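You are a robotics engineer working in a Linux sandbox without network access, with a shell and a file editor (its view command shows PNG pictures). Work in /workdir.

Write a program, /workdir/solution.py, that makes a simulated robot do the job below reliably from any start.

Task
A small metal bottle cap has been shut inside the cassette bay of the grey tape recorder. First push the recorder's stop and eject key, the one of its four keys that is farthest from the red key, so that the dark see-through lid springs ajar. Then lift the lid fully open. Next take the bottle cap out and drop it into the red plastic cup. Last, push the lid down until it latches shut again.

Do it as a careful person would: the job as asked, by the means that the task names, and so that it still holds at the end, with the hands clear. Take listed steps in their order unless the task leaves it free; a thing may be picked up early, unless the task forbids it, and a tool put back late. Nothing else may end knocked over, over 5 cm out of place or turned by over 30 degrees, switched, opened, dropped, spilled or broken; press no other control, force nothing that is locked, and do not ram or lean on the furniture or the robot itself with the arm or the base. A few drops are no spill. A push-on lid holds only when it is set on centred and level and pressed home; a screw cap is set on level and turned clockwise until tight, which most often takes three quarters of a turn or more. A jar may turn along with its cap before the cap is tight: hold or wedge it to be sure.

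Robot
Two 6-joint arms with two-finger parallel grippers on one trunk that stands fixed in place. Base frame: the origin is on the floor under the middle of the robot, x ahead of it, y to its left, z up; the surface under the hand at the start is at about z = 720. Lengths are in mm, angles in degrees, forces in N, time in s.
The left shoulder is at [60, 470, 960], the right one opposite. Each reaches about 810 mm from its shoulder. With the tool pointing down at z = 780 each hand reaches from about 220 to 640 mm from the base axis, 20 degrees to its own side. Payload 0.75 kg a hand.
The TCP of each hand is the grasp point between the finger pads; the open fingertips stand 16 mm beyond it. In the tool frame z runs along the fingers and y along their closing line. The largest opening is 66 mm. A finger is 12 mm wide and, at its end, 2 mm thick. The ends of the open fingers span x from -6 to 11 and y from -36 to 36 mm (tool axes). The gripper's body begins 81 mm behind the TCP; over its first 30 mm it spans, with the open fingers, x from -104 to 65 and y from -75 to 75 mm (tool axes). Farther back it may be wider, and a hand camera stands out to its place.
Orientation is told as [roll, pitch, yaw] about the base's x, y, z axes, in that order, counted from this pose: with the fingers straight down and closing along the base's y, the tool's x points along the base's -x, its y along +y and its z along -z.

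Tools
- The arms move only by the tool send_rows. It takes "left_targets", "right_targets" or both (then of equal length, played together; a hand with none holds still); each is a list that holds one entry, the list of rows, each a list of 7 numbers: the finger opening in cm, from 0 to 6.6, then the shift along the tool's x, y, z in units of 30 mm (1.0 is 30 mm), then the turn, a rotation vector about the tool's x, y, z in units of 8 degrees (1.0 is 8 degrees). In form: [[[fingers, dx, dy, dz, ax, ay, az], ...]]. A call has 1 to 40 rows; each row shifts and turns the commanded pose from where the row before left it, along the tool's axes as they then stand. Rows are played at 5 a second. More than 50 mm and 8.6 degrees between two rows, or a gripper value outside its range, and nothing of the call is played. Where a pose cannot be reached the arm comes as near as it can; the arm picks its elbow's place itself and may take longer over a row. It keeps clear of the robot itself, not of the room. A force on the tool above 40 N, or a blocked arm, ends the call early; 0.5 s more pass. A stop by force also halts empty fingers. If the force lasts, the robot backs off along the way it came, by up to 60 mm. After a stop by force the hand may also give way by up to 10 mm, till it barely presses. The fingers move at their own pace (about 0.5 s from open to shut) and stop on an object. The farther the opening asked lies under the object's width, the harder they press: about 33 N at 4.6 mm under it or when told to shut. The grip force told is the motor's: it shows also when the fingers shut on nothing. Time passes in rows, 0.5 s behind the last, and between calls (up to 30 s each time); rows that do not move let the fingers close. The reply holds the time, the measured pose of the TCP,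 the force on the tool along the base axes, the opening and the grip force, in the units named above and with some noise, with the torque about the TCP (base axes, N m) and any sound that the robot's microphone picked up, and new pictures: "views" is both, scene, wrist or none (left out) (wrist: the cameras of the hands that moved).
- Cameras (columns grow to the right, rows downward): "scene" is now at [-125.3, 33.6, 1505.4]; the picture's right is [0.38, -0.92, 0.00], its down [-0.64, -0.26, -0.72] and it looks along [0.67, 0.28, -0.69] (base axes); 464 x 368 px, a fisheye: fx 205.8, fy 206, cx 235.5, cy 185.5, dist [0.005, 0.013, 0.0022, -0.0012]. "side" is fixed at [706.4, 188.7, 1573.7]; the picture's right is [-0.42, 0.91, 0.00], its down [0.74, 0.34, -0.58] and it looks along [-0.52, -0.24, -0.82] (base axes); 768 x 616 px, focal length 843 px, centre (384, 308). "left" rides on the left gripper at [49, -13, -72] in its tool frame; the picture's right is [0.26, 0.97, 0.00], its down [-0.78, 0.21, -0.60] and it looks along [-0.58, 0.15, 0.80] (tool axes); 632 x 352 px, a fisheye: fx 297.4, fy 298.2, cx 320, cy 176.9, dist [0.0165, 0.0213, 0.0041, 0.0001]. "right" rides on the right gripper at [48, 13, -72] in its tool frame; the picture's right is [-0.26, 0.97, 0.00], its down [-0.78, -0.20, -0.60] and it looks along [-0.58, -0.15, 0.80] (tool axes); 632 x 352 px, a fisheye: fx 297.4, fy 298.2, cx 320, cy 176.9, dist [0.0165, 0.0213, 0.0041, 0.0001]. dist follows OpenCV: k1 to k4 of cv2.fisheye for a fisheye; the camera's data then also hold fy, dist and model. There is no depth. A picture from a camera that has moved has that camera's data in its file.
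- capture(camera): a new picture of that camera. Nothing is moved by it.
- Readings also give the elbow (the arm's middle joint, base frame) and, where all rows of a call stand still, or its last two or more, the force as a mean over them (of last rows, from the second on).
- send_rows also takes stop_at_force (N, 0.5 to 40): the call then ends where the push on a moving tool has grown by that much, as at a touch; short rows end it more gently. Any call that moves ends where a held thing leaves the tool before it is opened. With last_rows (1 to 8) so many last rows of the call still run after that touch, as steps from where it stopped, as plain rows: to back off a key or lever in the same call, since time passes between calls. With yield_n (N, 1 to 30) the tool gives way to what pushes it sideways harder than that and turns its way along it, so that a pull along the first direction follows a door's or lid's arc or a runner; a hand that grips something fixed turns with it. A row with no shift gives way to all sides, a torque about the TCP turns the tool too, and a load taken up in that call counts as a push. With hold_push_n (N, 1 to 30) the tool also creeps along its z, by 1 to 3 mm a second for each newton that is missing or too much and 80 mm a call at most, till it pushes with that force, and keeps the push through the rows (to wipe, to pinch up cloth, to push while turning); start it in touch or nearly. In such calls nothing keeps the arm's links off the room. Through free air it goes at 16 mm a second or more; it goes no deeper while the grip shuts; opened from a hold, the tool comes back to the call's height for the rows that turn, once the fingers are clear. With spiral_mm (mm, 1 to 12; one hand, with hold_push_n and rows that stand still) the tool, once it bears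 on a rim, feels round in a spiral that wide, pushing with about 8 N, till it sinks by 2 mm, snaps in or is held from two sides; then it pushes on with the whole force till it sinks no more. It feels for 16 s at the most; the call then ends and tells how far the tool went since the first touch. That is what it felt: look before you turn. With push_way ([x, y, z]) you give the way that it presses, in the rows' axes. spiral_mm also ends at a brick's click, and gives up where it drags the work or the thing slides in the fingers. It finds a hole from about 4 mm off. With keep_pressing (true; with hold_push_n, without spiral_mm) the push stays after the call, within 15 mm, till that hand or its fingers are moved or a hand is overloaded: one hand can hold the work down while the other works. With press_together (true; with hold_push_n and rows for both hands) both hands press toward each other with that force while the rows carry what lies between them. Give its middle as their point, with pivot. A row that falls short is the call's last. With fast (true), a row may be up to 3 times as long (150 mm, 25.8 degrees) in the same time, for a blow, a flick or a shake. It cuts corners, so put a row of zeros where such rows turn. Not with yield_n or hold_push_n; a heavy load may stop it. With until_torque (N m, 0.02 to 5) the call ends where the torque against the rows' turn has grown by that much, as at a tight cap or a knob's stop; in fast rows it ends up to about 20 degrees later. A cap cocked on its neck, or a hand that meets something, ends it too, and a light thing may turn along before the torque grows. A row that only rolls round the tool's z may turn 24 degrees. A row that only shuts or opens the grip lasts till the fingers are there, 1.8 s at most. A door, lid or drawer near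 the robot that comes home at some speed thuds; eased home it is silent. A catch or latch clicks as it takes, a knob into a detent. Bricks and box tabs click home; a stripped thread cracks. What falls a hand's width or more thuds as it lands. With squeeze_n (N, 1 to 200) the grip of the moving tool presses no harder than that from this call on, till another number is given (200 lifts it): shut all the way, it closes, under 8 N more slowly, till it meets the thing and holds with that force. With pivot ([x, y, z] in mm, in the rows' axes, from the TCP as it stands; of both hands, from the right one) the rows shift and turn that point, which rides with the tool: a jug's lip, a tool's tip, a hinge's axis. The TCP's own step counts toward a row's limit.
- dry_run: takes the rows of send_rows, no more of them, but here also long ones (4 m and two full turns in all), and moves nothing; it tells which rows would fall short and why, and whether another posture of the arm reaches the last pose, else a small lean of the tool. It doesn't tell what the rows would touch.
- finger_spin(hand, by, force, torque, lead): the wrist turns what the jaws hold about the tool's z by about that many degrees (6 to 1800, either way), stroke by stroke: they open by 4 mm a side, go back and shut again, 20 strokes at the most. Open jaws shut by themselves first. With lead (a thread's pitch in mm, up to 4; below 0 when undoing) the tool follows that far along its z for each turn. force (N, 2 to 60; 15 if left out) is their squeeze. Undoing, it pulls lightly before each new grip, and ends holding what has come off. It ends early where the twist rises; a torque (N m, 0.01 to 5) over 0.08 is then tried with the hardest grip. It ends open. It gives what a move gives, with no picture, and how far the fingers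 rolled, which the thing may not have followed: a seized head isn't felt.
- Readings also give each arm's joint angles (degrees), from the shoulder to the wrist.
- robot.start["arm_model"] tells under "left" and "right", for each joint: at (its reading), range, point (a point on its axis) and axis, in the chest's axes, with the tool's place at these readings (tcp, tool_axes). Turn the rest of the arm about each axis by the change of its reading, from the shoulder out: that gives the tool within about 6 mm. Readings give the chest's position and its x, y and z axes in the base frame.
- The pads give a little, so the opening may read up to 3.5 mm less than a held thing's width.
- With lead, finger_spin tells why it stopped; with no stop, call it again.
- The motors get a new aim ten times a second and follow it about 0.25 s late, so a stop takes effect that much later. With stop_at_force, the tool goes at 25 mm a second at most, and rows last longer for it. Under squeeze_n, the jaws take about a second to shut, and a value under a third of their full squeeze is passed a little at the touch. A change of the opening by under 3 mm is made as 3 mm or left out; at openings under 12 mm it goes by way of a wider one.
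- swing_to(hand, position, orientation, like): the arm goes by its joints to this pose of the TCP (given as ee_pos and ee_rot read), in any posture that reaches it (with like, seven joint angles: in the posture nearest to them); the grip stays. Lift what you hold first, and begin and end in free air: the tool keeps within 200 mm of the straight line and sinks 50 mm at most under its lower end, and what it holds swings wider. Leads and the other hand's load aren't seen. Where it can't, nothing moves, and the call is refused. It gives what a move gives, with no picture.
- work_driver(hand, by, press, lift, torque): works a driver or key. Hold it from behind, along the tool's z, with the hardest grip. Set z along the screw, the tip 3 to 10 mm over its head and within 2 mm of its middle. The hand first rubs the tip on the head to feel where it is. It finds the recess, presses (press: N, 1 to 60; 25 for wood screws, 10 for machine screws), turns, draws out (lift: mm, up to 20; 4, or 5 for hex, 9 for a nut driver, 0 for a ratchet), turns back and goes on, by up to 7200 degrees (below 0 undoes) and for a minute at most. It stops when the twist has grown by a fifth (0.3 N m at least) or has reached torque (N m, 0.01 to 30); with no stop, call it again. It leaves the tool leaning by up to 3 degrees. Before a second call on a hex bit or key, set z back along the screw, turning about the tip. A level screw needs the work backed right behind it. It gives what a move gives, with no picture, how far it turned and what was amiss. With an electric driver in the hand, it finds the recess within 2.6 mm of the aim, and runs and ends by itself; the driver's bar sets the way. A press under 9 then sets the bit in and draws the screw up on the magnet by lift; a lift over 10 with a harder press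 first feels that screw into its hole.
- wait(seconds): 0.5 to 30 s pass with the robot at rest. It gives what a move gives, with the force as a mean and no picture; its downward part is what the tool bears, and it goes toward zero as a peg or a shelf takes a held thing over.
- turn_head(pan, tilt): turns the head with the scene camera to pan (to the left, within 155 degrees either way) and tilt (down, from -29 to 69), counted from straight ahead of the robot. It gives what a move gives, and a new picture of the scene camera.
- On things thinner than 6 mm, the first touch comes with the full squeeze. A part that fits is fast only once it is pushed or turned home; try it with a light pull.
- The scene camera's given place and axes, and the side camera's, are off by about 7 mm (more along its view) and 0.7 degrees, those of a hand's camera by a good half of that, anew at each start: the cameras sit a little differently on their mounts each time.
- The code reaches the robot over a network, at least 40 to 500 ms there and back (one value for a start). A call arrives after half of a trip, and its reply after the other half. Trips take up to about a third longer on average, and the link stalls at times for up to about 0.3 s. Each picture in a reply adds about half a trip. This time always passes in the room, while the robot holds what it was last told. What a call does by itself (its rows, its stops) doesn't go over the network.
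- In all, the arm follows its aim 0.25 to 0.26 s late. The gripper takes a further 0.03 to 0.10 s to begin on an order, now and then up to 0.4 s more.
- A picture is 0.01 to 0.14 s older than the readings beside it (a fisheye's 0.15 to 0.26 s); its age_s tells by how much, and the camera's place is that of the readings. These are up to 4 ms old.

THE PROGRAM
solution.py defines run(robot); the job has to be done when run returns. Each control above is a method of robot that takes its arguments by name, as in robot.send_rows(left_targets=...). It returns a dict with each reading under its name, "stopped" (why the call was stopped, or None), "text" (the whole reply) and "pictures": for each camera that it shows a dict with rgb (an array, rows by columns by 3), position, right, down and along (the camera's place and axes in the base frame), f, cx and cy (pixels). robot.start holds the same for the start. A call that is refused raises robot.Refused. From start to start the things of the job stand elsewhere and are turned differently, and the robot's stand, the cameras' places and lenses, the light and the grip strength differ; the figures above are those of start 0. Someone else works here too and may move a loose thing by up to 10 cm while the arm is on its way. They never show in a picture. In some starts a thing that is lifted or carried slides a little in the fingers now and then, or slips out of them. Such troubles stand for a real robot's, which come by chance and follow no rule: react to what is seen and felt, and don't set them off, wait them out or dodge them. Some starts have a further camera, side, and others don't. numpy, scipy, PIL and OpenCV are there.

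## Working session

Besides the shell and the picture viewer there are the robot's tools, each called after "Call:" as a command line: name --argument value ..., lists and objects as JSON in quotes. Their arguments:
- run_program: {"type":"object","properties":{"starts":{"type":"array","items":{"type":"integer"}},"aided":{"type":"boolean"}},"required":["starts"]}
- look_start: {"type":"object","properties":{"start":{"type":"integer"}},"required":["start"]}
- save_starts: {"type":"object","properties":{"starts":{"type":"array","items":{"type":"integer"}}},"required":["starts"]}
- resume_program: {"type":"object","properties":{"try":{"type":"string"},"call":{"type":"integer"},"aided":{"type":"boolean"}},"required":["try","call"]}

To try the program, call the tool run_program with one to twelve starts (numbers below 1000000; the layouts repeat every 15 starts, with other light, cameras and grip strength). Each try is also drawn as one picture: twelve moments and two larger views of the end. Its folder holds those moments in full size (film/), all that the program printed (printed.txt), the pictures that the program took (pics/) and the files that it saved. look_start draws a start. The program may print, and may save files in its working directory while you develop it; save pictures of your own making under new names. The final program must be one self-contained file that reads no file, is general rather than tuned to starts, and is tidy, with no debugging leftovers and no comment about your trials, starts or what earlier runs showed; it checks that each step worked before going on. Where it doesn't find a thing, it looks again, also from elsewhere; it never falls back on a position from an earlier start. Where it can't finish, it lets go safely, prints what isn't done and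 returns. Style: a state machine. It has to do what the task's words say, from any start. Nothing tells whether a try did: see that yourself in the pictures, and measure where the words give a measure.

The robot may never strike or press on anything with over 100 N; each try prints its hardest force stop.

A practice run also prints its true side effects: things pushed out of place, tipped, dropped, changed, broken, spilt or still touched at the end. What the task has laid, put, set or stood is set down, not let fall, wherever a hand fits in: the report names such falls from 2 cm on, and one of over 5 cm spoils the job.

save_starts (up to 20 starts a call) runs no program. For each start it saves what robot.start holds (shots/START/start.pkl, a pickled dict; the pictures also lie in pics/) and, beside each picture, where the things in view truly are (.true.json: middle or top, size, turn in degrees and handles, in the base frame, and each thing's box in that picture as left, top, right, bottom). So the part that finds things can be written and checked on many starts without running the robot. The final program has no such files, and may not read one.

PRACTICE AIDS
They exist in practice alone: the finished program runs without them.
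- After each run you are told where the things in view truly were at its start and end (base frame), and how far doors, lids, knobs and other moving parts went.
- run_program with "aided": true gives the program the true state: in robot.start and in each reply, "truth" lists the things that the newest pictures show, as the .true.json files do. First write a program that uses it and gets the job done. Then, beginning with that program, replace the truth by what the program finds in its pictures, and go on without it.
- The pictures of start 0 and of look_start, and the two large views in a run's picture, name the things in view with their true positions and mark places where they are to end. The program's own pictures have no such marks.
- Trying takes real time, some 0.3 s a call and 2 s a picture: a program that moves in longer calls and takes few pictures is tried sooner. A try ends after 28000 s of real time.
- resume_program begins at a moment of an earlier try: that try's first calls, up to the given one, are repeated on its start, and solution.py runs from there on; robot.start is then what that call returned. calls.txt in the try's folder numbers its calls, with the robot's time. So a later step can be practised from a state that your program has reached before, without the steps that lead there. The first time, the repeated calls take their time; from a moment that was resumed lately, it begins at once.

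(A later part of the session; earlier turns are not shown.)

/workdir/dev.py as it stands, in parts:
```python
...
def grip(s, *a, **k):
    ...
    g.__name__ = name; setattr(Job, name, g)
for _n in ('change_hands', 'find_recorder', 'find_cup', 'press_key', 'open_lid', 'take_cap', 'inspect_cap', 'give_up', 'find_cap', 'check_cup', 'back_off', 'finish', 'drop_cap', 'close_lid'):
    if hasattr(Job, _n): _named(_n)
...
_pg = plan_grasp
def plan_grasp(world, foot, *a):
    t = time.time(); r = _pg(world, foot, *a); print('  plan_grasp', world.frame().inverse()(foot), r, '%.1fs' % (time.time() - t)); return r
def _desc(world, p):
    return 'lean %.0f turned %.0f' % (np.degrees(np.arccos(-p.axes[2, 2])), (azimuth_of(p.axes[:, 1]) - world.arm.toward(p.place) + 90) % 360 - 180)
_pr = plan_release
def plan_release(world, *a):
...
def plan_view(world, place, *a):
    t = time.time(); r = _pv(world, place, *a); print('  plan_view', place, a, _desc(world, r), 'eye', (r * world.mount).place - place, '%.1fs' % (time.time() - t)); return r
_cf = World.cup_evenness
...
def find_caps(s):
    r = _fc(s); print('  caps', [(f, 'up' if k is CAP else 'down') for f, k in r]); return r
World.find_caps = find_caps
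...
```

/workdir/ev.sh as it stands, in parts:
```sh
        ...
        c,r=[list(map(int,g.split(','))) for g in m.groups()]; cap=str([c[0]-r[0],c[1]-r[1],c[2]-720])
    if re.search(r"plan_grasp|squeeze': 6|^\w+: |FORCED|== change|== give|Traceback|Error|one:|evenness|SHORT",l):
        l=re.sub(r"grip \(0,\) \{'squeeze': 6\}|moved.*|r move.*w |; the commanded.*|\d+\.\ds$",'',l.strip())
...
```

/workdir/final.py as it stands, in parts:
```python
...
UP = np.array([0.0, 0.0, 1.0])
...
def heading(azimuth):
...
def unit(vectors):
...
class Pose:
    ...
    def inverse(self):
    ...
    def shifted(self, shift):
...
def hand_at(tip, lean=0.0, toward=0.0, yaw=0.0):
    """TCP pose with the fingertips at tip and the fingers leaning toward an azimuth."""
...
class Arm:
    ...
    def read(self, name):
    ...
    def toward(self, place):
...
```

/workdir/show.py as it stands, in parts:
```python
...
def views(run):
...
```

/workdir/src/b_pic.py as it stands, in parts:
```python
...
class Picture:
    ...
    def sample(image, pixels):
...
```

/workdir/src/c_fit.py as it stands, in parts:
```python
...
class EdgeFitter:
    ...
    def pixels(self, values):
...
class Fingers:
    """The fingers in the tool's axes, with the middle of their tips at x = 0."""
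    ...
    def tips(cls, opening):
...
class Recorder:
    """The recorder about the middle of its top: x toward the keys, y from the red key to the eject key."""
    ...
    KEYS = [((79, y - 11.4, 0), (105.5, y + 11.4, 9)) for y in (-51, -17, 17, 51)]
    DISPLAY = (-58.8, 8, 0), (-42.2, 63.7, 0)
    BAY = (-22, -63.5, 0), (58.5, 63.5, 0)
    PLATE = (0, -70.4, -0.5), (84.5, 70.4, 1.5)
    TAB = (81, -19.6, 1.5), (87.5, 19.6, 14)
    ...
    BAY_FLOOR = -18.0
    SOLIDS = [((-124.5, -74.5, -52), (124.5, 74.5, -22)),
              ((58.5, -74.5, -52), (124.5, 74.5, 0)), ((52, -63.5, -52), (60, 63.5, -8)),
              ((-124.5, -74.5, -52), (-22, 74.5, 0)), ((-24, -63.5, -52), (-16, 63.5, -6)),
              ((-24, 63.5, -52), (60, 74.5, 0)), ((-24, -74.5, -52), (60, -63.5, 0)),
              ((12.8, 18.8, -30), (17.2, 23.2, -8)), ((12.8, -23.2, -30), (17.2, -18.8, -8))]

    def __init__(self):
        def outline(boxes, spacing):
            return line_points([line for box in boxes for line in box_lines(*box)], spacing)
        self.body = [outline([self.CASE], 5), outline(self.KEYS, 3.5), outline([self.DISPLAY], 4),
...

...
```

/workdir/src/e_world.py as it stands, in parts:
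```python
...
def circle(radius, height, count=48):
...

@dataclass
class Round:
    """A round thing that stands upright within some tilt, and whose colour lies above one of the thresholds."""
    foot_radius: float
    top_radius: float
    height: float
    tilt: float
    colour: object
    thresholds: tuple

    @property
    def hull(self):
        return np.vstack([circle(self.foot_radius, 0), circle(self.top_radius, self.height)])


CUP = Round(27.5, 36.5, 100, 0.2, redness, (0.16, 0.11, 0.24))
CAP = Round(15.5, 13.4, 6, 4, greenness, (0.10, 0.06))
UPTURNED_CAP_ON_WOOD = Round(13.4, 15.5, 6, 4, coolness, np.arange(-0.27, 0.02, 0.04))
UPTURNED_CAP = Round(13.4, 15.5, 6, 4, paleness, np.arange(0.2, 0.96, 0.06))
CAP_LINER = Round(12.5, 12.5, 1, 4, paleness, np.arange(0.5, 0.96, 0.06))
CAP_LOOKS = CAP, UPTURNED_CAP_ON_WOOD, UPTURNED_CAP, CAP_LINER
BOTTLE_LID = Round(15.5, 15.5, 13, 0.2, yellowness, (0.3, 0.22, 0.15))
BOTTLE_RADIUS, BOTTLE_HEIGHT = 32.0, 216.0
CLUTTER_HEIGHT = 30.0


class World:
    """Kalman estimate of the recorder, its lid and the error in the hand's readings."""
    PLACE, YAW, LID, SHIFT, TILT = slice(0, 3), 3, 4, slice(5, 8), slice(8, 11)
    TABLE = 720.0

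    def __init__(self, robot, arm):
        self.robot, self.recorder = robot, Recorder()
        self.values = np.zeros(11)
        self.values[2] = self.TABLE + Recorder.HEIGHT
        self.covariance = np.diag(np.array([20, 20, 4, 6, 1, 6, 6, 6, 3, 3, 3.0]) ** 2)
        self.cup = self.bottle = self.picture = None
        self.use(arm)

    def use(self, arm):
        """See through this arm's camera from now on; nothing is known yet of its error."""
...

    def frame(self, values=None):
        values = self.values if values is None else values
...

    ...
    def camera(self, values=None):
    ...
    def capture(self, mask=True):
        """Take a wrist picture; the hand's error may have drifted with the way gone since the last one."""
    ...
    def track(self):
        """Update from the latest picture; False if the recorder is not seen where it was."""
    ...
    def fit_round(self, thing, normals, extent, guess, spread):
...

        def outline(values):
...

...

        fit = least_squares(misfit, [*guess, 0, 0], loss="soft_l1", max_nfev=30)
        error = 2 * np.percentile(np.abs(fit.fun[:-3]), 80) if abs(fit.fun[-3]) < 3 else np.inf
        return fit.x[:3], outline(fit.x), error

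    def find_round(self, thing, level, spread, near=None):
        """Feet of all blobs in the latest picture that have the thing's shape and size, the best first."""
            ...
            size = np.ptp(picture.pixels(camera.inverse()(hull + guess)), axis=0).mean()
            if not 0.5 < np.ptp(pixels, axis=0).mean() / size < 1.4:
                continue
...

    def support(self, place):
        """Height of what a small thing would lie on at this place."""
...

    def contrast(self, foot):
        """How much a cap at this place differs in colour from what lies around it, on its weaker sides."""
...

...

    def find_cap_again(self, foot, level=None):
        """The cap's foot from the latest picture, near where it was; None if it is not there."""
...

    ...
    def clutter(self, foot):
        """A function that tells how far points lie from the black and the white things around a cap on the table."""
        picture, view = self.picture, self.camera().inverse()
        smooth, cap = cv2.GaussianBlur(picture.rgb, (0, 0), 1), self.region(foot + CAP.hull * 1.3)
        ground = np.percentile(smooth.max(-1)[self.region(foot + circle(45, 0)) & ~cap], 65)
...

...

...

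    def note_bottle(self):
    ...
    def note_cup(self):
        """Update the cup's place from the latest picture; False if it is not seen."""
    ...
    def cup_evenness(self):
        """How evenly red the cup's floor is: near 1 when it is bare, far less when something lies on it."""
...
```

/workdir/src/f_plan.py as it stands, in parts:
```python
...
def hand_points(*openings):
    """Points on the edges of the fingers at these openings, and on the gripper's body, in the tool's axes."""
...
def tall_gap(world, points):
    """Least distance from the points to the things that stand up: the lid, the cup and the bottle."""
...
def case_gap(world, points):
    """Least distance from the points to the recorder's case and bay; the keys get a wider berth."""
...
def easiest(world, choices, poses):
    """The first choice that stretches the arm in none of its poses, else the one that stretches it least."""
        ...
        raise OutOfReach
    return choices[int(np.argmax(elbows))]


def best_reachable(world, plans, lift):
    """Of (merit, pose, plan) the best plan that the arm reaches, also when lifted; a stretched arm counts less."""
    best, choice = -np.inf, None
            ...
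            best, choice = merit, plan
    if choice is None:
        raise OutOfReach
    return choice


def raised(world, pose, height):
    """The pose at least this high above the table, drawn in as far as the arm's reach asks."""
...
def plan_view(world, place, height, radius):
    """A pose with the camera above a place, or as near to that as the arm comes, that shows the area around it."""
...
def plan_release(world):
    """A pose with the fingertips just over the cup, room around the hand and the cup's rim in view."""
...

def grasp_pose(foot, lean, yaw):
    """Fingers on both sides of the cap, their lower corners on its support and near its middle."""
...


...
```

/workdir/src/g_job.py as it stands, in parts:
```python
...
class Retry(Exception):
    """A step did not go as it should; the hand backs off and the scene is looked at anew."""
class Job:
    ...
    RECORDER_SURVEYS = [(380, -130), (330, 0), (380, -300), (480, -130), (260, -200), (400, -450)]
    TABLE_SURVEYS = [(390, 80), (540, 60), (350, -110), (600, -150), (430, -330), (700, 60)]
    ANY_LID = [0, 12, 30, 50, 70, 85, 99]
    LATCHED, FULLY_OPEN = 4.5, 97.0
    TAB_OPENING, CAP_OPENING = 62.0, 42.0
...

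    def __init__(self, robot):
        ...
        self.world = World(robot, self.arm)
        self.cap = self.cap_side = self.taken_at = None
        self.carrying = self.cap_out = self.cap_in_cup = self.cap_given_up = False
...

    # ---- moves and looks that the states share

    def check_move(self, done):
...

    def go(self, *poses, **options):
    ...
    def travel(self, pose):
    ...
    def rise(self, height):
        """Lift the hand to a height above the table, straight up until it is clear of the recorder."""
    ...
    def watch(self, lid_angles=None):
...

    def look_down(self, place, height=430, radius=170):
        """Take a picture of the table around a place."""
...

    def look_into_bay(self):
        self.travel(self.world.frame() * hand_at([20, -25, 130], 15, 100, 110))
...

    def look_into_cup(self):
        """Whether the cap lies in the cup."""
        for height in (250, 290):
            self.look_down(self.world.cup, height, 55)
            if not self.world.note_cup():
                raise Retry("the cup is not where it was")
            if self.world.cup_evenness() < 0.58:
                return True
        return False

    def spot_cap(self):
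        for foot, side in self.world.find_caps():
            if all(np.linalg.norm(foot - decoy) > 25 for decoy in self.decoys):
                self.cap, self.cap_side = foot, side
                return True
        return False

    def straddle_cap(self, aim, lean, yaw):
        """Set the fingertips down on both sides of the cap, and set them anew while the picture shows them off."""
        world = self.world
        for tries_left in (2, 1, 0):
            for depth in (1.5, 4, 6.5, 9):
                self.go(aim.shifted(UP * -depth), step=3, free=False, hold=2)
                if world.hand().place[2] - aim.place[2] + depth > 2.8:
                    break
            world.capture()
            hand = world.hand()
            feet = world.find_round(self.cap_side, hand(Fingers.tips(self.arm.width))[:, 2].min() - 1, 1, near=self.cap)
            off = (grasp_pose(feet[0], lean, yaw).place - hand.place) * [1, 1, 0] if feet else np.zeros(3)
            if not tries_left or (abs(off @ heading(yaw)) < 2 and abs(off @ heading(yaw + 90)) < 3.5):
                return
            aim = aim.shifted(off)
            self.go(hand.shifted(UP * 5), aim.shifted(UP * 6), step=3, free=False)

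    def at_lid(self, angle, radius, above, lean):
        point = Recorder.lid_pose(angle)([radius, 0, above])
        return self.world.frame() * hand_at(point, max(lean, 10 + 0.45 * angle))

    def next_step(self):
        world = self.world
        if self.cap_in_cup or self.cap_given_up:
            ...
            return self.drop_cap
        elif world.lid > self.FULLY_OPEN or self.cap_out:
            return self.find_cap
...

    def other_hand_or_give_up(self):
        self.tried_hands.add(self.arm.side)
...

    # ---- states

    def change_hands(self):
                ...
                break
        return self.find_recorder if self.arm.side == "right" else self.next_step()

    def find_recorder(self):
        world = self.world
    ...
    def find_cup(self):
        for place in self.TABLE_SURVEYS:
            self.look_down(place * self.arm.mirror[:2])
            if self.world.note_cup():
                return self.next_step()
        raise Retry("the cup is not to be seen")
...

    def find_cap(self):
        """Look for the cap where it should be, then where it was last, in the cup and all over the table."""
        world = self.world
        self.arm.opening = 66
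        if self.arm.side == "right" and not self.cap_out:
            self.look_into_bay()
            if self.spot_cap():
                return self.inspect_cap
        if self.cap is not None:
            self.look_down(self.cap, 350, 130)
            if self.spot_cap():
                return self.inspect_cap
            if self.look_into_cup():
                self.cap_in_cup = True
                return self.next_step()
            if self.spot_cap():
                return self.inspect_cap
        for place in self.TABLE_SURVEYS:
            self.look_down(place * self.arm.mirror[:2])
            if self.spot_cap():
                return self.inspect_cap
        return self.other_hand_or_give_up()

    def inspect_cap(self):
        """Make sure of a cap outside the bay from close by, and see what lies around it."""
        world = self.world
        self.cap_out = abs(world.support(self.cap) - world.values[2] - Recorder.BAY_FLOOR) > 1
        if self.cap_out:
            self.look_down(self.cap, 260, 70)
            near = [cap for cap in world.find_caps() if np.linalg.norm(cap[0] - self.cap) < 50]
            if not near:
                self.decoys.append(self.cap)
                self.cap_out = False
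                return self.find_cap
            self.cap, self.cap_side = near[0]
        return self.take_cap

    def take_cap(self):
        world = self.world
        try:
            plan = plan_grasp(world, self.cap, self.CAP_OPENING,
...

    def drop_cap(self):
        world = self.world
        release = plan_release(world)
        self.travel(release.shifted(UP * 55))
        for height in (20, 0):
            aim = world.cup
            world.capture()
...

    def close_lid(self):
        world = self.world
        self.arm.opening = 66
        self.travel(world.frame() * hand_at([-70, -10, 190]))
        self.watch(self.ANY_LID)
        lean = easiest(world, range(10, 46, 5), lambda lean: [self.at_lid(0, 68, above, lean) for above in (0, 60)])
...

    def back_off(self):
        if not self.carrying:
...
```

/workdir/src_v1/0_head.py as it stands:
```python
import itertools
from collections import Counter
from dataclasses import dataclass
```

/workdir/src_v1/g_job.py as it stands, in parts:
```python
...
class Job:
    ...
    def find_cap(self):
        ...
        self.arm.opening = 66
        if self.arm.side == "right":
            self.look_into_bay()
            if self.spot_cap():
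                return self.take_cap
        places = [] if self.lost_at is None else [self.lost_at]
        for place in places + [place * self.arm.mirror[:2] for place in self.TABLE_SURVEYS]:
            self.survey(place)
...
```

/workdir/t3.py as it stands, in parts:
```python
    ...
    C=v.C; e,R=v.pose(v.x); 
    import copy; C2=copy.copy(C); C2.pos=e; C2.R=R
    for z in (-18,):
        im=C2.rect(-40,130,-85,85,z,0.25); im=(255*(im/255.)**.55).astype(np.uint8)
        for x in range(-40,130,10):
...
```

View /workdir/v/a.png

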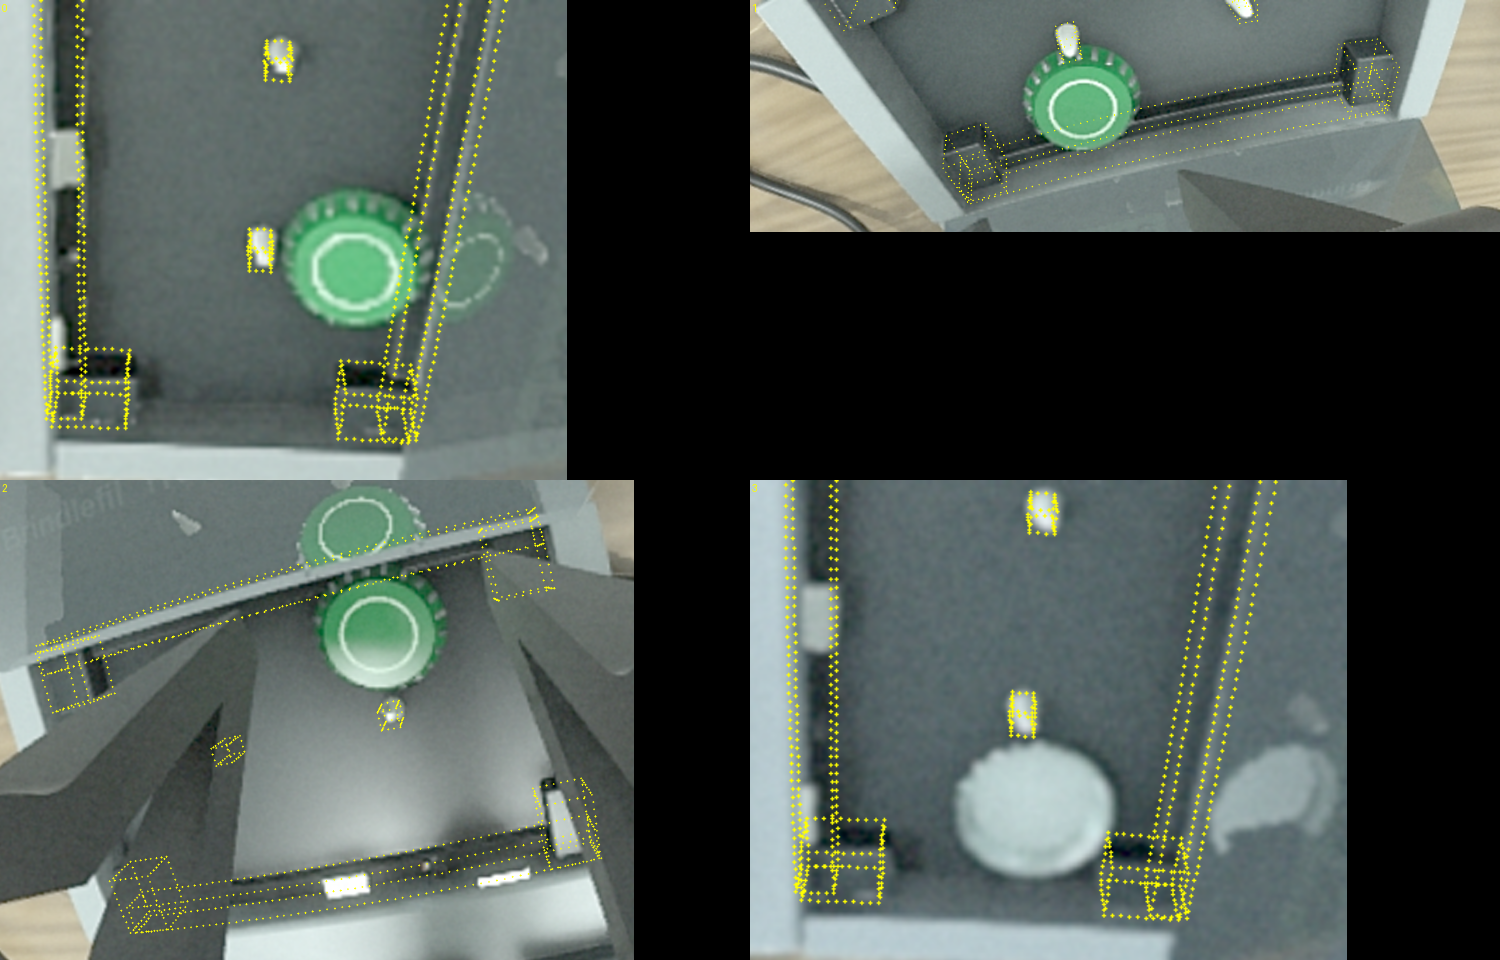

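```bash
cd /workdir && python3 - <<'E'
def sub(f,a,b):
    s=open(f).read(); assert s.count(a)==1,(f,a); open(f,'w').write(s.replace(a,b))
def cut(f,a,b,new):
    s=open(f).read(); i=s.index(a); j=s.index(b,i) if b else len(s); open(f,'w').write(s[:i]+new+s[j:])
cut('src/c_fit.py','    SOLIDS = [','\n    def __init__(self):\n        def outline','''    SOLIDS = [((-124.5, -74.5, -52), (124.5, 74.5, -22)),
              ((58.5, -74.5, -52), (124.5, 74.5, 0)), ((52, -63.5, -52), (60, 63.5, -8)),
              ((-124.5, -74.5, -52), (-22, 74.5, 0)), ((-24, -63.5, -52), (-16, 63.5, -13)),
              ((-24, 63.5, -52), (60, 74.5, 0)), ((-24, -74.5, -52), (60, -63.5, 0)),
              *(((x, y, -52), (x + 17, y + 13, -5)) for x in (-23, 42) for y in (-64.5, 51.5)),
              ((12.8, 18.8, -30), (17.2, 23.2, -8)), ((12.8, -23.2, -30), (17.2, -18.8, -8))]
''')
f='src/e_world.py'
sub(f,'''        error = 2 * np.percentile(np.abs(fit.fun[:-3]), 80) if abs(fit.fun[-3]) < 3 else np.inf
        return fit.x[:3], outline(fit.x), error
''','''        likely = abs(fit.fun[-3]) < 3 and np.hypot(*fit.fun[-2:]) < 7
        return fit.x[:3], outline(fit.x), 2 * np.percentile(np.abs(fit.fun[:-3]), 80) if likely else np.inf
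''')
sub(f,'''            if not 0.5 < np.ptp(pixels, axis=0).mean() / size < 1.4:''','''            if not (0.75 if near is None else 0.5) < np.ptp(pixels, axis=0).mean() / size < 1.4:''')
cut(f,'    def contrast(self','    def find_cap_again','''    def in_bay(self, foot):
        return self.table < self.support(foot) < self.values[2]

    def stands_out(self, foot):
        """Whether a cap-sized patch at this place differs in colour from what lies on nearly all sides of it."""
        picture, view = self.picture, self.camera().inverse()
        inner, outer = (picture.sample(picture.planes, picture.pixels(view(foot + circle(radius, 3)))[None])[0]
                        for radius in (7, 23))
        return np.percentile(np.linalg.norm(outer - np.median(inner, axis=0), axis=1), 20) > 0.18

    def find_caps(self):
        """Feet of what looks like a bottle cap in the bay, on the recorder or on the table, the likeliest first."""
        levels, found = self.values[2] + np.array([Recorder.BAY_FLOOR, 0, -Recorder.HEIGHT]), []
        for look, level in itertools.product(CAP_LOOKS, levels):
            for foot in self.find_round(look, level, 3):
                foot[2] = level
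                steep = unit(self.camera().place - foot)[2] > 0.5
                if (steep and abs(self.support(foot) - level) < 1 and self.stands_out(foot)
                        and all(np.linalg.norm(foot - other) > 15 for other in found)):
                    found.append(foot)
        return found

''')
f='src/f_plan.py'
sub(f,'''    """Of (merit, pose, plan) the best plan that the arm reaches, also when lifted; a stretched arm counts less."""''','''    """Of (merit, pose, plan) the best plan that the arm reaches, also when lifted, or None; stretching counts against it."""''')
sub(f,'''    if choice is None:
        raise OutOfReach
    return choice
''','''    return choice
''')
cut(f,'def grasp_pose',None,'''@dataclass
class Grasp:
    """A way to set the fingers down at the cap, and the room that it leaves around the hand."""
    lean: float
    yaw: float
    room: float = 0.0

    def pose(self, foot):
        """The lower corners of the fingers on the level of the foot and near its middle."""
        ahead, up = np.clip(self.lean / 6, -3, 3), 4.8 * abs(np.sin(np.radians(self.lean)))
        return hand_at(foot + heading(self.yaw) * ahead + UP * up, self.lean, self.yaw, self.yaw)

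    def likeness(self, other):
        return np.exp(-(np.hypot(self.lean - other.lean, self.yaw - other.yaw) / 25) ** 2)


def plan_grasp(world, foot, points, clutter, misses=(), step=5):
    """The grasp with the most room around these points of the hand and unlike those that missed, or None."""
    plans = []
    for lean, yaw in itertools.product(range(-35, 41, step), range(-180, 180, step)):
        grasp = Grasp(lean, yaw, room=6)
        pose = grasp.pose(foot)
        for hand in (pose(points) + UP * lift for lift in (0, 20, 45, 80)):
            grasp.room = min(grasp.room, tall_gap(world, hand) / 2 - 2, case_gap(world, hand[hand[:, 2] > foot[2] + 3]))
            if grasp.room < -1:
                break
        else:
            grasp.room = min(grasp.room, max(clutter(pose(points)) / 2, -0.9))
            trust = np.prod([1 - 0.3 * grasp.likeness(miss) for miss in misses])
            plans.append(((grasp.room + 2) * trust - 0.04 * abs(lean - 25), pose, grasp))
    return best_reachable(world, plans, 80)


def plan_drag(world, foot, points, clutter):
    """A free straight way for the cap to slide to where it can be grasped with room to spare, or None."""
    rim = foot + circle(CAP.top_radius, CAP.height, 24)

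    def gap(shift):
        return min(case_gap(world, rim + shift), tall_gap(world, rim + shift), clutter(rim + shift), 0)

    best, choice = 1.0, None
    for length, azimuth in itertools.product((10, 20, 32), range(0, 360, 30)):
        shift = heading(azimuth) * length
        if world.support(foot + shift) == world.support(foot) and all(
                gap(shift * share) > gap(0) - 1 for share in (0.25, 0.5, 0.75, 1)):
            grasp = plan_grasp(world, foot + shift, points, clutter, step=15)
            if grasp and grasp.room - 0.03 * length > best:
                best, choice = grasp.room - 0.03 * length, shift
    return choice
''')
sub('src/e_world.py','''        picture, view = self.picture, self.camera().inverse()
        smooth, cap =''','''        if self.support(foot) > self.table:
            return lambda points: np.inf
        picture, view = self.picture, self.camera().inverse()
        smooth, cap =''')
f='src/g_job.py'
cut(f,'    TABLE_SURVEYS','    ANY_LID','''    WORK_AREA = np.array([390.0, 80.0, 0.0])
    SPIRAL = [heading(azimuth) * radius for radius, step in ((0, 360), (130, 60), (270, 45)) for azimuth in range(0, 360, step)]
''')
sub(f,'''    LATCHED, FULLY_OPEN = 4.5, 97.0''','''    LATCHED, LOWERED, FULLY_OPEN = 4.5, 20.0, 97.0''')
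cut(f,'        self.cap = self.cap_side','\n    # ---- moves','''        self.cap = self.grasp = self.drag = self.taken_at = None
        self.carrying = self.cap_out = self.cap_in_cup = self.cap_given_up = self.lid_in_way = False
        self.misses, self.failed_hands = [], []
''')
cut(f,'    def look_down','    def look_into_bay','''    def look_down(self, place, height, radius):
        """Take a picture of the table around a place; False if the camera cannot be brought there."""
        pose = plan_view(self.world, np.r_[place[:2], self.world.table], height, radius)
        if pose:
            self.travel(pose)
            self.world.capture()
            self.world.track()
            self.world.note_bottle()
        return bool(pose)

''')
cut(f,'    def look_into_cup','    def at_lid','''    def look_into_cup(self):
        """Whether the cap is seen in the cup."""
        for height in (250, 290):
            if self.look_down(self.world.cup, height, 55):
                if not self.world.note_cup():
                    raise Retry("the cup is not where it was")
                if self.world.cup_evenness() < 0.5:
                    return True
        return False

    def spot_cap(self, decoys):
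        """Whether the latest picture shows the cap; outside the bay, a closer look has to bear that out."""
        world = self.world
        for foot in world.find_caps():
            if any(np.linalg.norm(foot - decoy) < 25 for decoy in decoys):
                continue
            near = [foot]
            if not world.in_bay(foot) and self.look_down(foot, 260, 70):
                near = [other for other in world.find_caps() if np.linalg.norm((other - foot)[:2]) < 45]
            if near:
                self.cap, self.cap_out = near[0], not world.in_bay(near[0])
                return True
            decoys.append(foot)
        return False

    def come_over_cap(self, heights):
        """Come down toward the cap in stages, correcting the aim from a picture at each; the pose that is aimed at."""
        world = self.world

        def pose(height):
            return self.grasp.pose(self.cap).shifted(UP * height - heading(self.arm.toward(self.cap)))

        self.travel(raised(world, pose(80), 170))
        self.go(pose(80), hold=0)
        for height in heights:
            self.go(pose(height), step=np.clip(height / 4, 3, 20), hold=2, free=height > 10)
            if world.hand().place[2] - pose(height).place[2] > 5:
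                raise Retry("something is in the way of the fingers")
            world.capture()
            world.track()
            foot = world.find_cap_again(self.cap)
            if foot is not None:
                self.cap = foot
            elif 20 < height < 40:
                raise Retry("the cap is not where it was")
        return pose(0)

    def touch_down(self, aim):
        """Lower the hand past a pose until it stays behind; the last pose that it was sent to."""
        for depth in np.arange(1.5, 12, 2.5):
            pose = aim.shifted(UP * -depth)
            self.go(pose, step=3, free=False, hold=2)
            if self.world.hand().place[2] - pose.place[2] > 2.8:
                break
        return pose

    def straddle_cap(self, aim):
        """Set the fingertips down on both sides of the cap, and set them anew while the picture shows them off."""
        world, yaw = self.world, self.grasp.yaw
        for tries_left in (2, 1, 0):
            self.touch_down(aim)
            world.capture()
            hand = world.hand()
            foot = world.find_cap_again(self.cap, level=hand(Fingers.tips(self.arm.width))[:, 2].min() - 1)
            off = np.zeros(3) if foot is None else (self.grasp.pose(foot).place - hand.place) * [1, 1, 0]
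            if not tries_left or (abs(off @ heading(yaw)) < 2 and abs(off @ heading(yaw + 90)) < 3.5):
                return
            aim = aim.shifted(off)
            self.go(hand.shifted(UP * 5), aim.shifted(UP * 6), step=3, free=False)

''')
sub(f,'''    def next_step(self):''','''    def push_lid(self, angle, latch):
        """Swing the lid down to an angle with the shut fingertips, and press it home if it is to latch."""
        world = self.world
        self.arm.opening = 66
        self.travel(world.frame() * hand_at([-70, -10, 190]))
        self.watch(self.ANY_LID)
        lean = easiest(world, range(10, 46, 5), lambda lean: [self.at_lid(0, 68, above, lean) for above in (0, 60)])
        self.arm.opening = 0
        behind = self.at_lid(world.lid, 68, 30, lean)
        self.go(behind.shifted(UP * 70), behind, step=12)
        self.go(*[self.at_lid(part, 68, 4, lean) for part in np.linspace(world.lid, angle, 20)], step=8, free=False)
        if latch:
            self.press(self.at_lid(0, 68, 4, lean), (0, 5, 10, 15, 20, 26))
        self.go(self.at_lid(0 if latch else angle, 68, 60, lean), step=10)
        self.arm.opening = 66
        self.go(world.frame() * hand_at([-10, 0, 130], 10), hold=3)
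        self.watch([0, 12, 30])

    def next_step(self):''')
sub(f,'''        elif world.lid > self.FULLY_OPEN or self.cap_out:''','''        elif self.lid_in_way:
            step = self.lower_lid
        elif world.lid > self.FULLY_OPEN or self.cap_out:''')
cut(f,'    def other_hand_or_give_up','    # ---- states','''    def other_hand(self):
        """This hand finds no way to the cap: the other one is to try, till each has failed twice."""
        self.failed_hands.append(self.arm)
        self.cap_given_up = len(self.failed_hands) >= 4
        return self.next_step() if self.cap_given_up else self.change_hands

''')
sub(f,'''        return self.find_recorder if self.arm.side == "right" else self.next_step()

    def find_recorder''','''        if self.arm.side == "right":
            return self.find_recorder
        self.look_down(self.world.frame()([0, 100, 0]), 350, 130)
        return self.next_step()

    def find_recorder''')
sub(f,'''        for place in self.TABLE_SURVEYS:
            self.look_down(place * self.arm.mirror[:2])
            if self.world.note_cup():
''','''        for offset in self.SPIRAL:
            if self.look_down(self.WORK_AREA + offset, 430, 170) and self.world.note_cup():
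''')
cut(f,'    def find_cap(self','    def drop_cap','''    def find_cap(self):
        """Look for the cap in the bay, then where it was last, in the cup, and ever farther around."""
        world, decoys = self.world, []
        self.arm.opening = 66
        if self.arm.side == "right" and not self.cap_out:
            self.look_into_bay()
            if self.spot_cap(decoys):
                return self.plan_pick
        bay = world.frame()(np.mean(Recorder.BAY, axis=0))
        last = bay if self.cap is None else self.cap
        for index, offset in enumerate(self.SPIRAL):
            if self.look_down(last + offset, 350, 130) and self.spot_cap(decoys):
                return self.plan_pick
            if index == 0 and self.taken_at:
                self.cap_in_cup = self.look_into_cup()
                if self.cap_in_cup:
                    return self.next_step()
                if self.spot_cap(decoys) or (self.look_down(bay, 280, 70) and self.spot_cap(decoys)):
                    return self.plan_pick
        return self.other_hand()

    def plan_pick(self):
        """Choose the hand and the grasp; where there is too little room, make some first."""
        world, cap = self.world, self.cap
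        nearer = min(self.arm, self.idle, key=lambda arm: np.linalg.norm(arm.shoulder - cap))
        if nearer is self.idle and nearer not in self.failed_hands:
            return self.change_hands
        misses = [grasp for foot, grasp in self.misses if np.linalg.norm(foot - cap) < 8]
        points, clutter = hand_points(self.CAP_OPENING, 30), world.clutter(cap)
        self.grasp = plan_grasp(world, cap, points, clutter, misses)
        if self.grasp and self.grasp.room > (2 if self.cap_out else 0.1) and len(misses) < 2:
            return self.take_cap
        if self.cap_out and world.lid > 2 * self.LOWERED:
            freer = plan_grasp(world.with_lid(self.LOWERED), cap, points, clutter, misses)
            self.lid_in_way = bool(freer) and freer.room > (self.grasp.room + 1 if self.grasp else 0)
            if self.lid_in_way:
                return self.next_step()
        if not self.grasp or self.grasp.room <= 0.1 or len(misses) % 3 == 2:
            self.drag = plan_drag(world, cap, points, clutter)
            press = plan_grasp(world, cap + UP * 3, hand_points(0), clutter, misses)
            if press and self.drag is not None and len(misses) % 3 != 1:
                self.grasp = press
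                return self.drag_cap
        return self.take_cap if self.grasp else self.other_hand()

    def lower_lid(self):
        self.push_lid(self.LOWERED, latch=False)
        self.lid_in_way = False
        return self.next_step()

    def drag_cap(self):
        """Press the shut fingertips on the cap and draw it to where there is room."""
        self.misses.append((self.cap, self.grasp))
        self.arm.opening = 0
        pressed = self.touch_down(self.come_over_cap((45, 26, 13)).shifted(UP * CAP.height))
        self.go(pressed, pressed.shifted(self.drag + 3 * unit(self.drag)), step=3, free=False, hold=2)
        self.cap = self.cap + self.drag
        self.rise(170)
        return self.find_cap

    def take_cap(self):
        self.misses.append((self.cap, self.grasp))
        self.arm.opening = self.CAP_OPENING
        aim = self.come_over_cap((45, 26, 13, 6))
        self.straddle_cap(aim)
        self.arm.grip(0, squeeze=6)
        if not 24 < self.arm.width < 31:
            self.arm.grip(self.CAP_OPENING)
            raise Retry("the fingers missed the cap")
        self.carrying, self.cap_out, self.taken_at = True, False, aim
        self.go(aim.shifted(UP * 20), step=5, free=False, hold=0)
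        self.go(aim.shifted(UP * 80), step=15, hold=0)
        self.misses, self.failed_hands = [], []
        return self.next_step()

''')
sub(f,'''        release = plan_release(world)
''','''        release = plan_release(world)
        if not release:
            raise OutOfReach
''')
cut(f,'    def close_lid(self','    def back_off','''    def close_lid(self):
        self.push_lid(12, latch=True)
        return self.next_step()

''')
sub(f,'''        elif world.lid > self.FULLY_OPEN or self.cap_out:''','''        elif world.lid > self.FULLY_OPEN or self.cap_out or (self.taken_at and world.lid > self.LATCHED):''') if 0 else None
sub('src/e_world.py','''    def frame(self, values=None):''','''    def with_lid(self, angle):
        """The same world as it would be with the lid at another angle."""
        world = copy.copy(self)
        world.values = self.values.copy()
        world.values[self.LID] = angle
        return world

    def frame(self, values=None):''')
sub('src/0_head.py','import itertools\n','import copy\nimport itertools\n')
s=open('dev.py').read()
s=s.replace("'inspect_cap',","'plan_pick', 'drag_cap', 'lower_lid',")
s=s.replace("""def plan_grasp(world, foot, *a):
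    t = time.time(); r = _pg(world, foot, *a); print('  plan_grasp', world.frame().inverse()(foot), r, '%.1fs' % (time.time() - t)); return r""","""def plan_grasp(world, foot, *a, **k):
    t = time.time(); r = _pg(world, foot, *a, **k)
    if not k: print('  plan_grasp', world.arm.side[0], world.frame().inverse()(foot), 'lid %.0f' % world.lid, r and (r.lean, r.yaw, round(float(r.room), 1)), '%.1fs' % (time.time() - t))
    return r
_pd = plan_drag
def plan_drag(*a):
    t = time.time(); r = _pd(*a); print('  plan_grasp drag', r, '%.1fs' % (time.time() - t)); return r""")
s=s.replace("def _desc(world, p):\n","def _desc(world, p):\n    if p is None: return 'None'\n").replace("(r * world.mount).place - place","r and (r * world.mount).place - place")
s=s.replace("[(f, 'up' if k is CAP else 'down') for f, k in r]","*[s.frame().inverse()(f) for f in r]")
open('dev.py','w').write(s)
E
sed -i 's/== change|== give/== change|== give|== drag|== lower/' ev.sh; sh build.sh dev
cat > t38.py <<'E'
from show import *
import time
for run in ('018_start11','018_start3'):
    for e,W in views(run):
        if W.lid>97 and W.cup is not None: break
    pts=hand_points(42,30); free=lambda p:np.inf
    for y in (47,40,30,15,0,-15,-30,-40,-47):
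        o=''
        for x in (-3,8,18,28,36):
            foot=W.frame()([x,y,-18])
            if case_gap(W,foot+circle(14.5,6))<0 or np.hypot(x-15,abs(y)-21)<16: o+='%-26s'%'.'; continue
            g=plan_grasp(W,foot,pts,free,step=10); s='%d,%d,%.1f'%(g.lean,g.yaw,g.room) if g else 'none'
            if not g or g.room<.1:
                d=plan_drag(W,foot,pts,free); s+=' -> '+('none' if d is None else '%d,%d'%(x+d[0],y+d[1]))
            o+='%-26s'%s
        print('%4d'%y,o,flush=True)
E
time python3 t38.py
```

```text
  47 .                         none -> 24,19             none -> 17,27             none -> 17,29             .                         
  40 .                         35,140,1.6                35,130,0.2                none -> 10,30             .                         
  30 25,170,-0.1 -> 5,24       .                         .                         .                         5,-170,1.2                
  15 25,-180,2.5               .                         .                         .                         15,-180,6.0               
   0 25,-180,2.5               25,160,-0.8 -> 18,17      25,140,0.4                15,-180,2.4               15,-180,6.0               
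 -15 25,-180,2.5               .                         .                         .                         15,-180,6.0               
 -30 25,-170,-0.7 -> 14,-20    .                         .                         .                         15,170,1.6                
 -40 .                         -25,40,-0.4 -> 18,-22     25,-130,-0.1 -> 8,-22     none -> 10,-30            .                         
 -47 .                         none -> 24,-19            none -> 18,-15            none -> 28,-15            .                         
  47 .                         none -> none              none -> none              none -> none              .                         
  40 .                         none -> none              -35,-60,-0.8 -> none      none -> none              .                         
  30 none -> none              .                         .                         .                         none -> none              
  15 none -> 2,6               .                         .                         .                         -15,170,-1.0 -> 35,-17    
   0 15,170,-0.6 -> 2,-8       35,130,-0.8 -> 35,-16     25,130,-1.0 -> 17,-20     5,160,-0.6 -> 38,-17      none -> 25,-17            
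 -15 15,-180,1.8               .                         .                         .                         -5,0,3.6                  
 -30 15,-170,-0.9 -> 24,-14    .                         .                         .                         5,170,1.1                 
 -40 .                         none -> 18,-22            none -> 2,-12             none -> 18,-22            .                         
 -47 .                         none -> 24,-19            none -> 18,-27            none -> 28,-27            .                         
real	3m0.061s
user	2m59.929s
sys	0m0.200s
```

```bash
cd /workdir && wc -l src/*.py && cat src/0_head.py src/a_geom.py src/b_pic.py
```

```text
    5 src/0_head.py
   62 src/a_geom.py
   98 src/b_pic.py
  187 src/c_fit.py
  157 src/d_arm.py
  368 src/e_world.py
  172 src/f_plan.py
  418 src/g_job.py
 1467 total
import copy
import itertools
from collections import Counter
from dataclasses import dataclass

import cv2
import numpy as np
from scipy.optimize import least_squares
from scipy.spatial.transform import Rotation

UP = np.array([0.0, 0.0, 1.0])
TOOL_DOWN = np.diag([-1.0, 1.0, -1.0])


# ---------------------------------------------------------------- geometry

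def turn(vector):
    """Rotation matrix of a rotation vector in degrees."""
    return Rotation.from_rotvec(vector, degrees=True).as_matrix()


def turn_vector(matrix):
    return Rotation.from_matrix(matrix).as_rotvec(degrees=True)


def heading(azimuth):
    return np.array([np.cos(np.radians(azimuth)), np.sin(np.radians(azimuth)), 0.0])


def azimuth_of(vector):
    return np.degrees(np.arctan2(vector[1], vector[0]))


def unit(vectors):
    return vectors / np.maximum(np.linalg.norm(vectors, axis=-1, keepdims=True), 1e-9)


class Pose:
    """A place and three axes; pose(points) maps its own coordinates outward."""

    def __init__(self, place=(0, 0, 0), axes=np.eye(3)):
        self.place, self.axes = np.array(place, float), np.array(axes, float)

    def __call__(self, points):
        return np.asarray(points, float) @ self.axes.T + self.place

    def __mul__(self, other):
        return Pose(self(other.place), self.axes @ other.axes)

    def inverse(self):
        return Pose(-self.place @ self.axes, self.axes.T)

    def shifted(self, shift):
        return Pose(self.place + shift, self.axes)

    def way_to(self, other, step, turn_step):
        """Evenly spaced poses up to and including the other one."""
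        shift, swing = other.place - self.place, turn_vector(self.axes.T @ other.axes)
        count = int(np.ceil(max(np.linalg.norm(shift) / step, np.linalg.norm(swing) / turn_step, 1e-6)))
        return [Pose(self.place + shift * k / count, self.axes @ turn(swing * k / count))
                for k in range(1, count + 1)]


def hand_at(tip, lean=0.0, toward=0.0, yaw=0.0):
    """TCP pose with the fingertips at tip and the fingers leaning toward an azimuth."""
    axes = turn(heading(toward - 90) * lean) @ turn(UP * yaw) @ TOOL_DOWN
    return Pose(np.asarray(tip, float) - 16 * axes[:, 2], axes)


# ---------------------------------------------------------------- pictures

class Picture:
    """A camera picture with its lens model and its edge maps."""
    DIRECTIONS = 12
    MARGIN = 64
    LENS_FIELD = 1.16

    def __init__(self, data):
        self.rgb = np.asarray(data["rgb"], np.uint8)
        axes = np.array([data["right"], data["down"], data["along"]], float).T
        self.pose = Pose(data["position"], Rotation.from_matrix(axes).as_matrix())
        self.focal = np.array([data["f"], data.get("fy", data["f"])], float)
        self.centre = np.array([data["cx"], data["cy"]], float)
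        self.dist = np.array(data["dist"], float) if data.get("model") == "fisheye" else None
        grid = np.stack(np.meshgrid(*map(np.arange, self.rgb.shape[1::-1])), -1)
        self.hidden = np.linalg.norm((grid - self.centre) / self.focal, axis=-1) > self.LENS_FIELD
        self.hidden &= self.dist is not None
        logs = np.log(self.rgb.astype(np.float32) + 25)
        red, green, blue = logs.transpose(2, 0, 1)
        planes = np.dstack([logs.mean(2), 1.5 * (red - blue), 1.5 * green - 0.75 * (red + blue)])
        self.planes = cv2.GaussianBlur(planes, (0, 0), 0.9)
        self.slopes = [cv2.Sobel(self.planes, cv2.CV_32F, 1 - k, k) / 8 for k in (0, 1)]
        self.maps = {}

    def bend(self, angle):
        square = angle * angle
        k = self.dist
        return 1 + square * (k[0] + square * (k[1] + square * (k[2] + square * k[3])))

    def pixels(self, points):
        """Pixels of points given in the camera's own axes."""
        radius = np.maximum(np.hypot(points[..., 0], points[..., 1]), 1e-9)
        angle = np.arctan2(radius, points[..., 2])
        spread = np.tan(np.minimum(angle, 1.5)) if self.dist is None else angle * self.bend(angle)
        return points[..., :2] * (spread / radius)[..., None] * self.focal + self.centre

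    def rays(self, pixels):
        """Unit rays of pixels, in the camera's own axes."""
        flat = (np.asarray(pixels, float) - self.centre) / self.focal
        spread = np.linalg.norm(flat, axis=-1, keepdims=True)
        angle = np.arctan(spread)
        if self.dist is not None:
            for _ in range(10):
                angle = spread / self.bend(angle)
        return np.concatenate([unit(flat) * np.sin(angle), np.cos(angle)], -1)

    def shows(self, pixels, hidden=None):
        hidden = self.hidden if hidden is None else hidden
        height, width = hidden.shape
        column, row = np.moveaxis(np.round(pixels).astype(int), -1, 0)
        inside = (column > 2) & (column < width - 3) & (row > 2) & (row < height - 3)
        return inside & ~hidden[row.clip(0, height - 1), column.clip(0, width - 1)]

    @staticmethod
    def sample(image, pixels):
        pixels = pixels.astype(np.float32)
        return cv2.remap(image, pixels[..., 0], pixels[..., 1], cv2.INTER_LINEAR)

    @staticmethod
    def edge_strength(slope_x, slope_y, normal_x, normal_y):
        across = np.linalg.norm(slope_x * normal_x + slope_y * normal_y, axis=-1)
        along = np.linalg.norm(slope_x * normal_y - slope_y * normal_x, axis=-1)
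        return np.maximum(across - 1.5 * along, 0)

    def edge_map(self, index):
        """Padded map of how much more each place looks like an edge of one direction than its surroundings."""
        if index not in self.maps:
            angle = np.pi * index / self.DIRECTIONS
            edge = self.edge_strength(*self.slopes, np.float32(np.cos(angle)), np.float32(np.sin(angle)))
            edge = cv2.GaussianBlur(edge / (edge + 0.03), (0, 0), 1.3)
            edge = (edge - cv2.blur(edge, (21, 21))) * ~self.hidden
            self.maps[index] = np.pad(edge, self.MARGIN)
        return self.maps[index]

    def shift_scores(self, pixels, normals, reach):
        """Summed edge evidence for every whole-pixel shift of the given edge points."""
        total = np.zeros((2 * reach + 1,) * 2, np.float32)
        bins = np.round(np.arctan2(normals[:, 1], normals[:, 0]) / np.pi * self.DIRECTIONS).astype(int)
        corners = np.round(pixels).astype(int) + self.MARGIN - reach
        for (column, row), index in zip(corners, bins % self.DIRECTIONS):
            window = self.edge_map(index)[max(row, 0):row + len(total), max(column, 0):column + len(total)]
            if window.shape == total.shape:
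                total += window
        return total

    def nearest_edges(self, pixels, normals, spread):
        """Offset along each normal to the likeliest edge, and the weight of that edge."""
        offsets = np.arange(-2.5 * spread - 1, 2.5 * spread + 1.01, 0.25)
        probes = pixels[:, None] + normals[:, None] * offsets[:, None]
        edge = self.edge_strength(*(self.sample(slope, probes) for slope in self.slopes),
                                  normals[:, None, :1], normals[:, None, 1:])
        peak = (edge >= np.roll(edge, 1, 1)) & (edge > np.roll(edge, -1, 1))
        peak[:, [0, -1]] = False
        weight = peak * edge / (edge + 0.03) * np.exp(-0.5 * (offsets / spread) ** 2)
        return offsets[weight.argmax(1)], weight.max(1)
```

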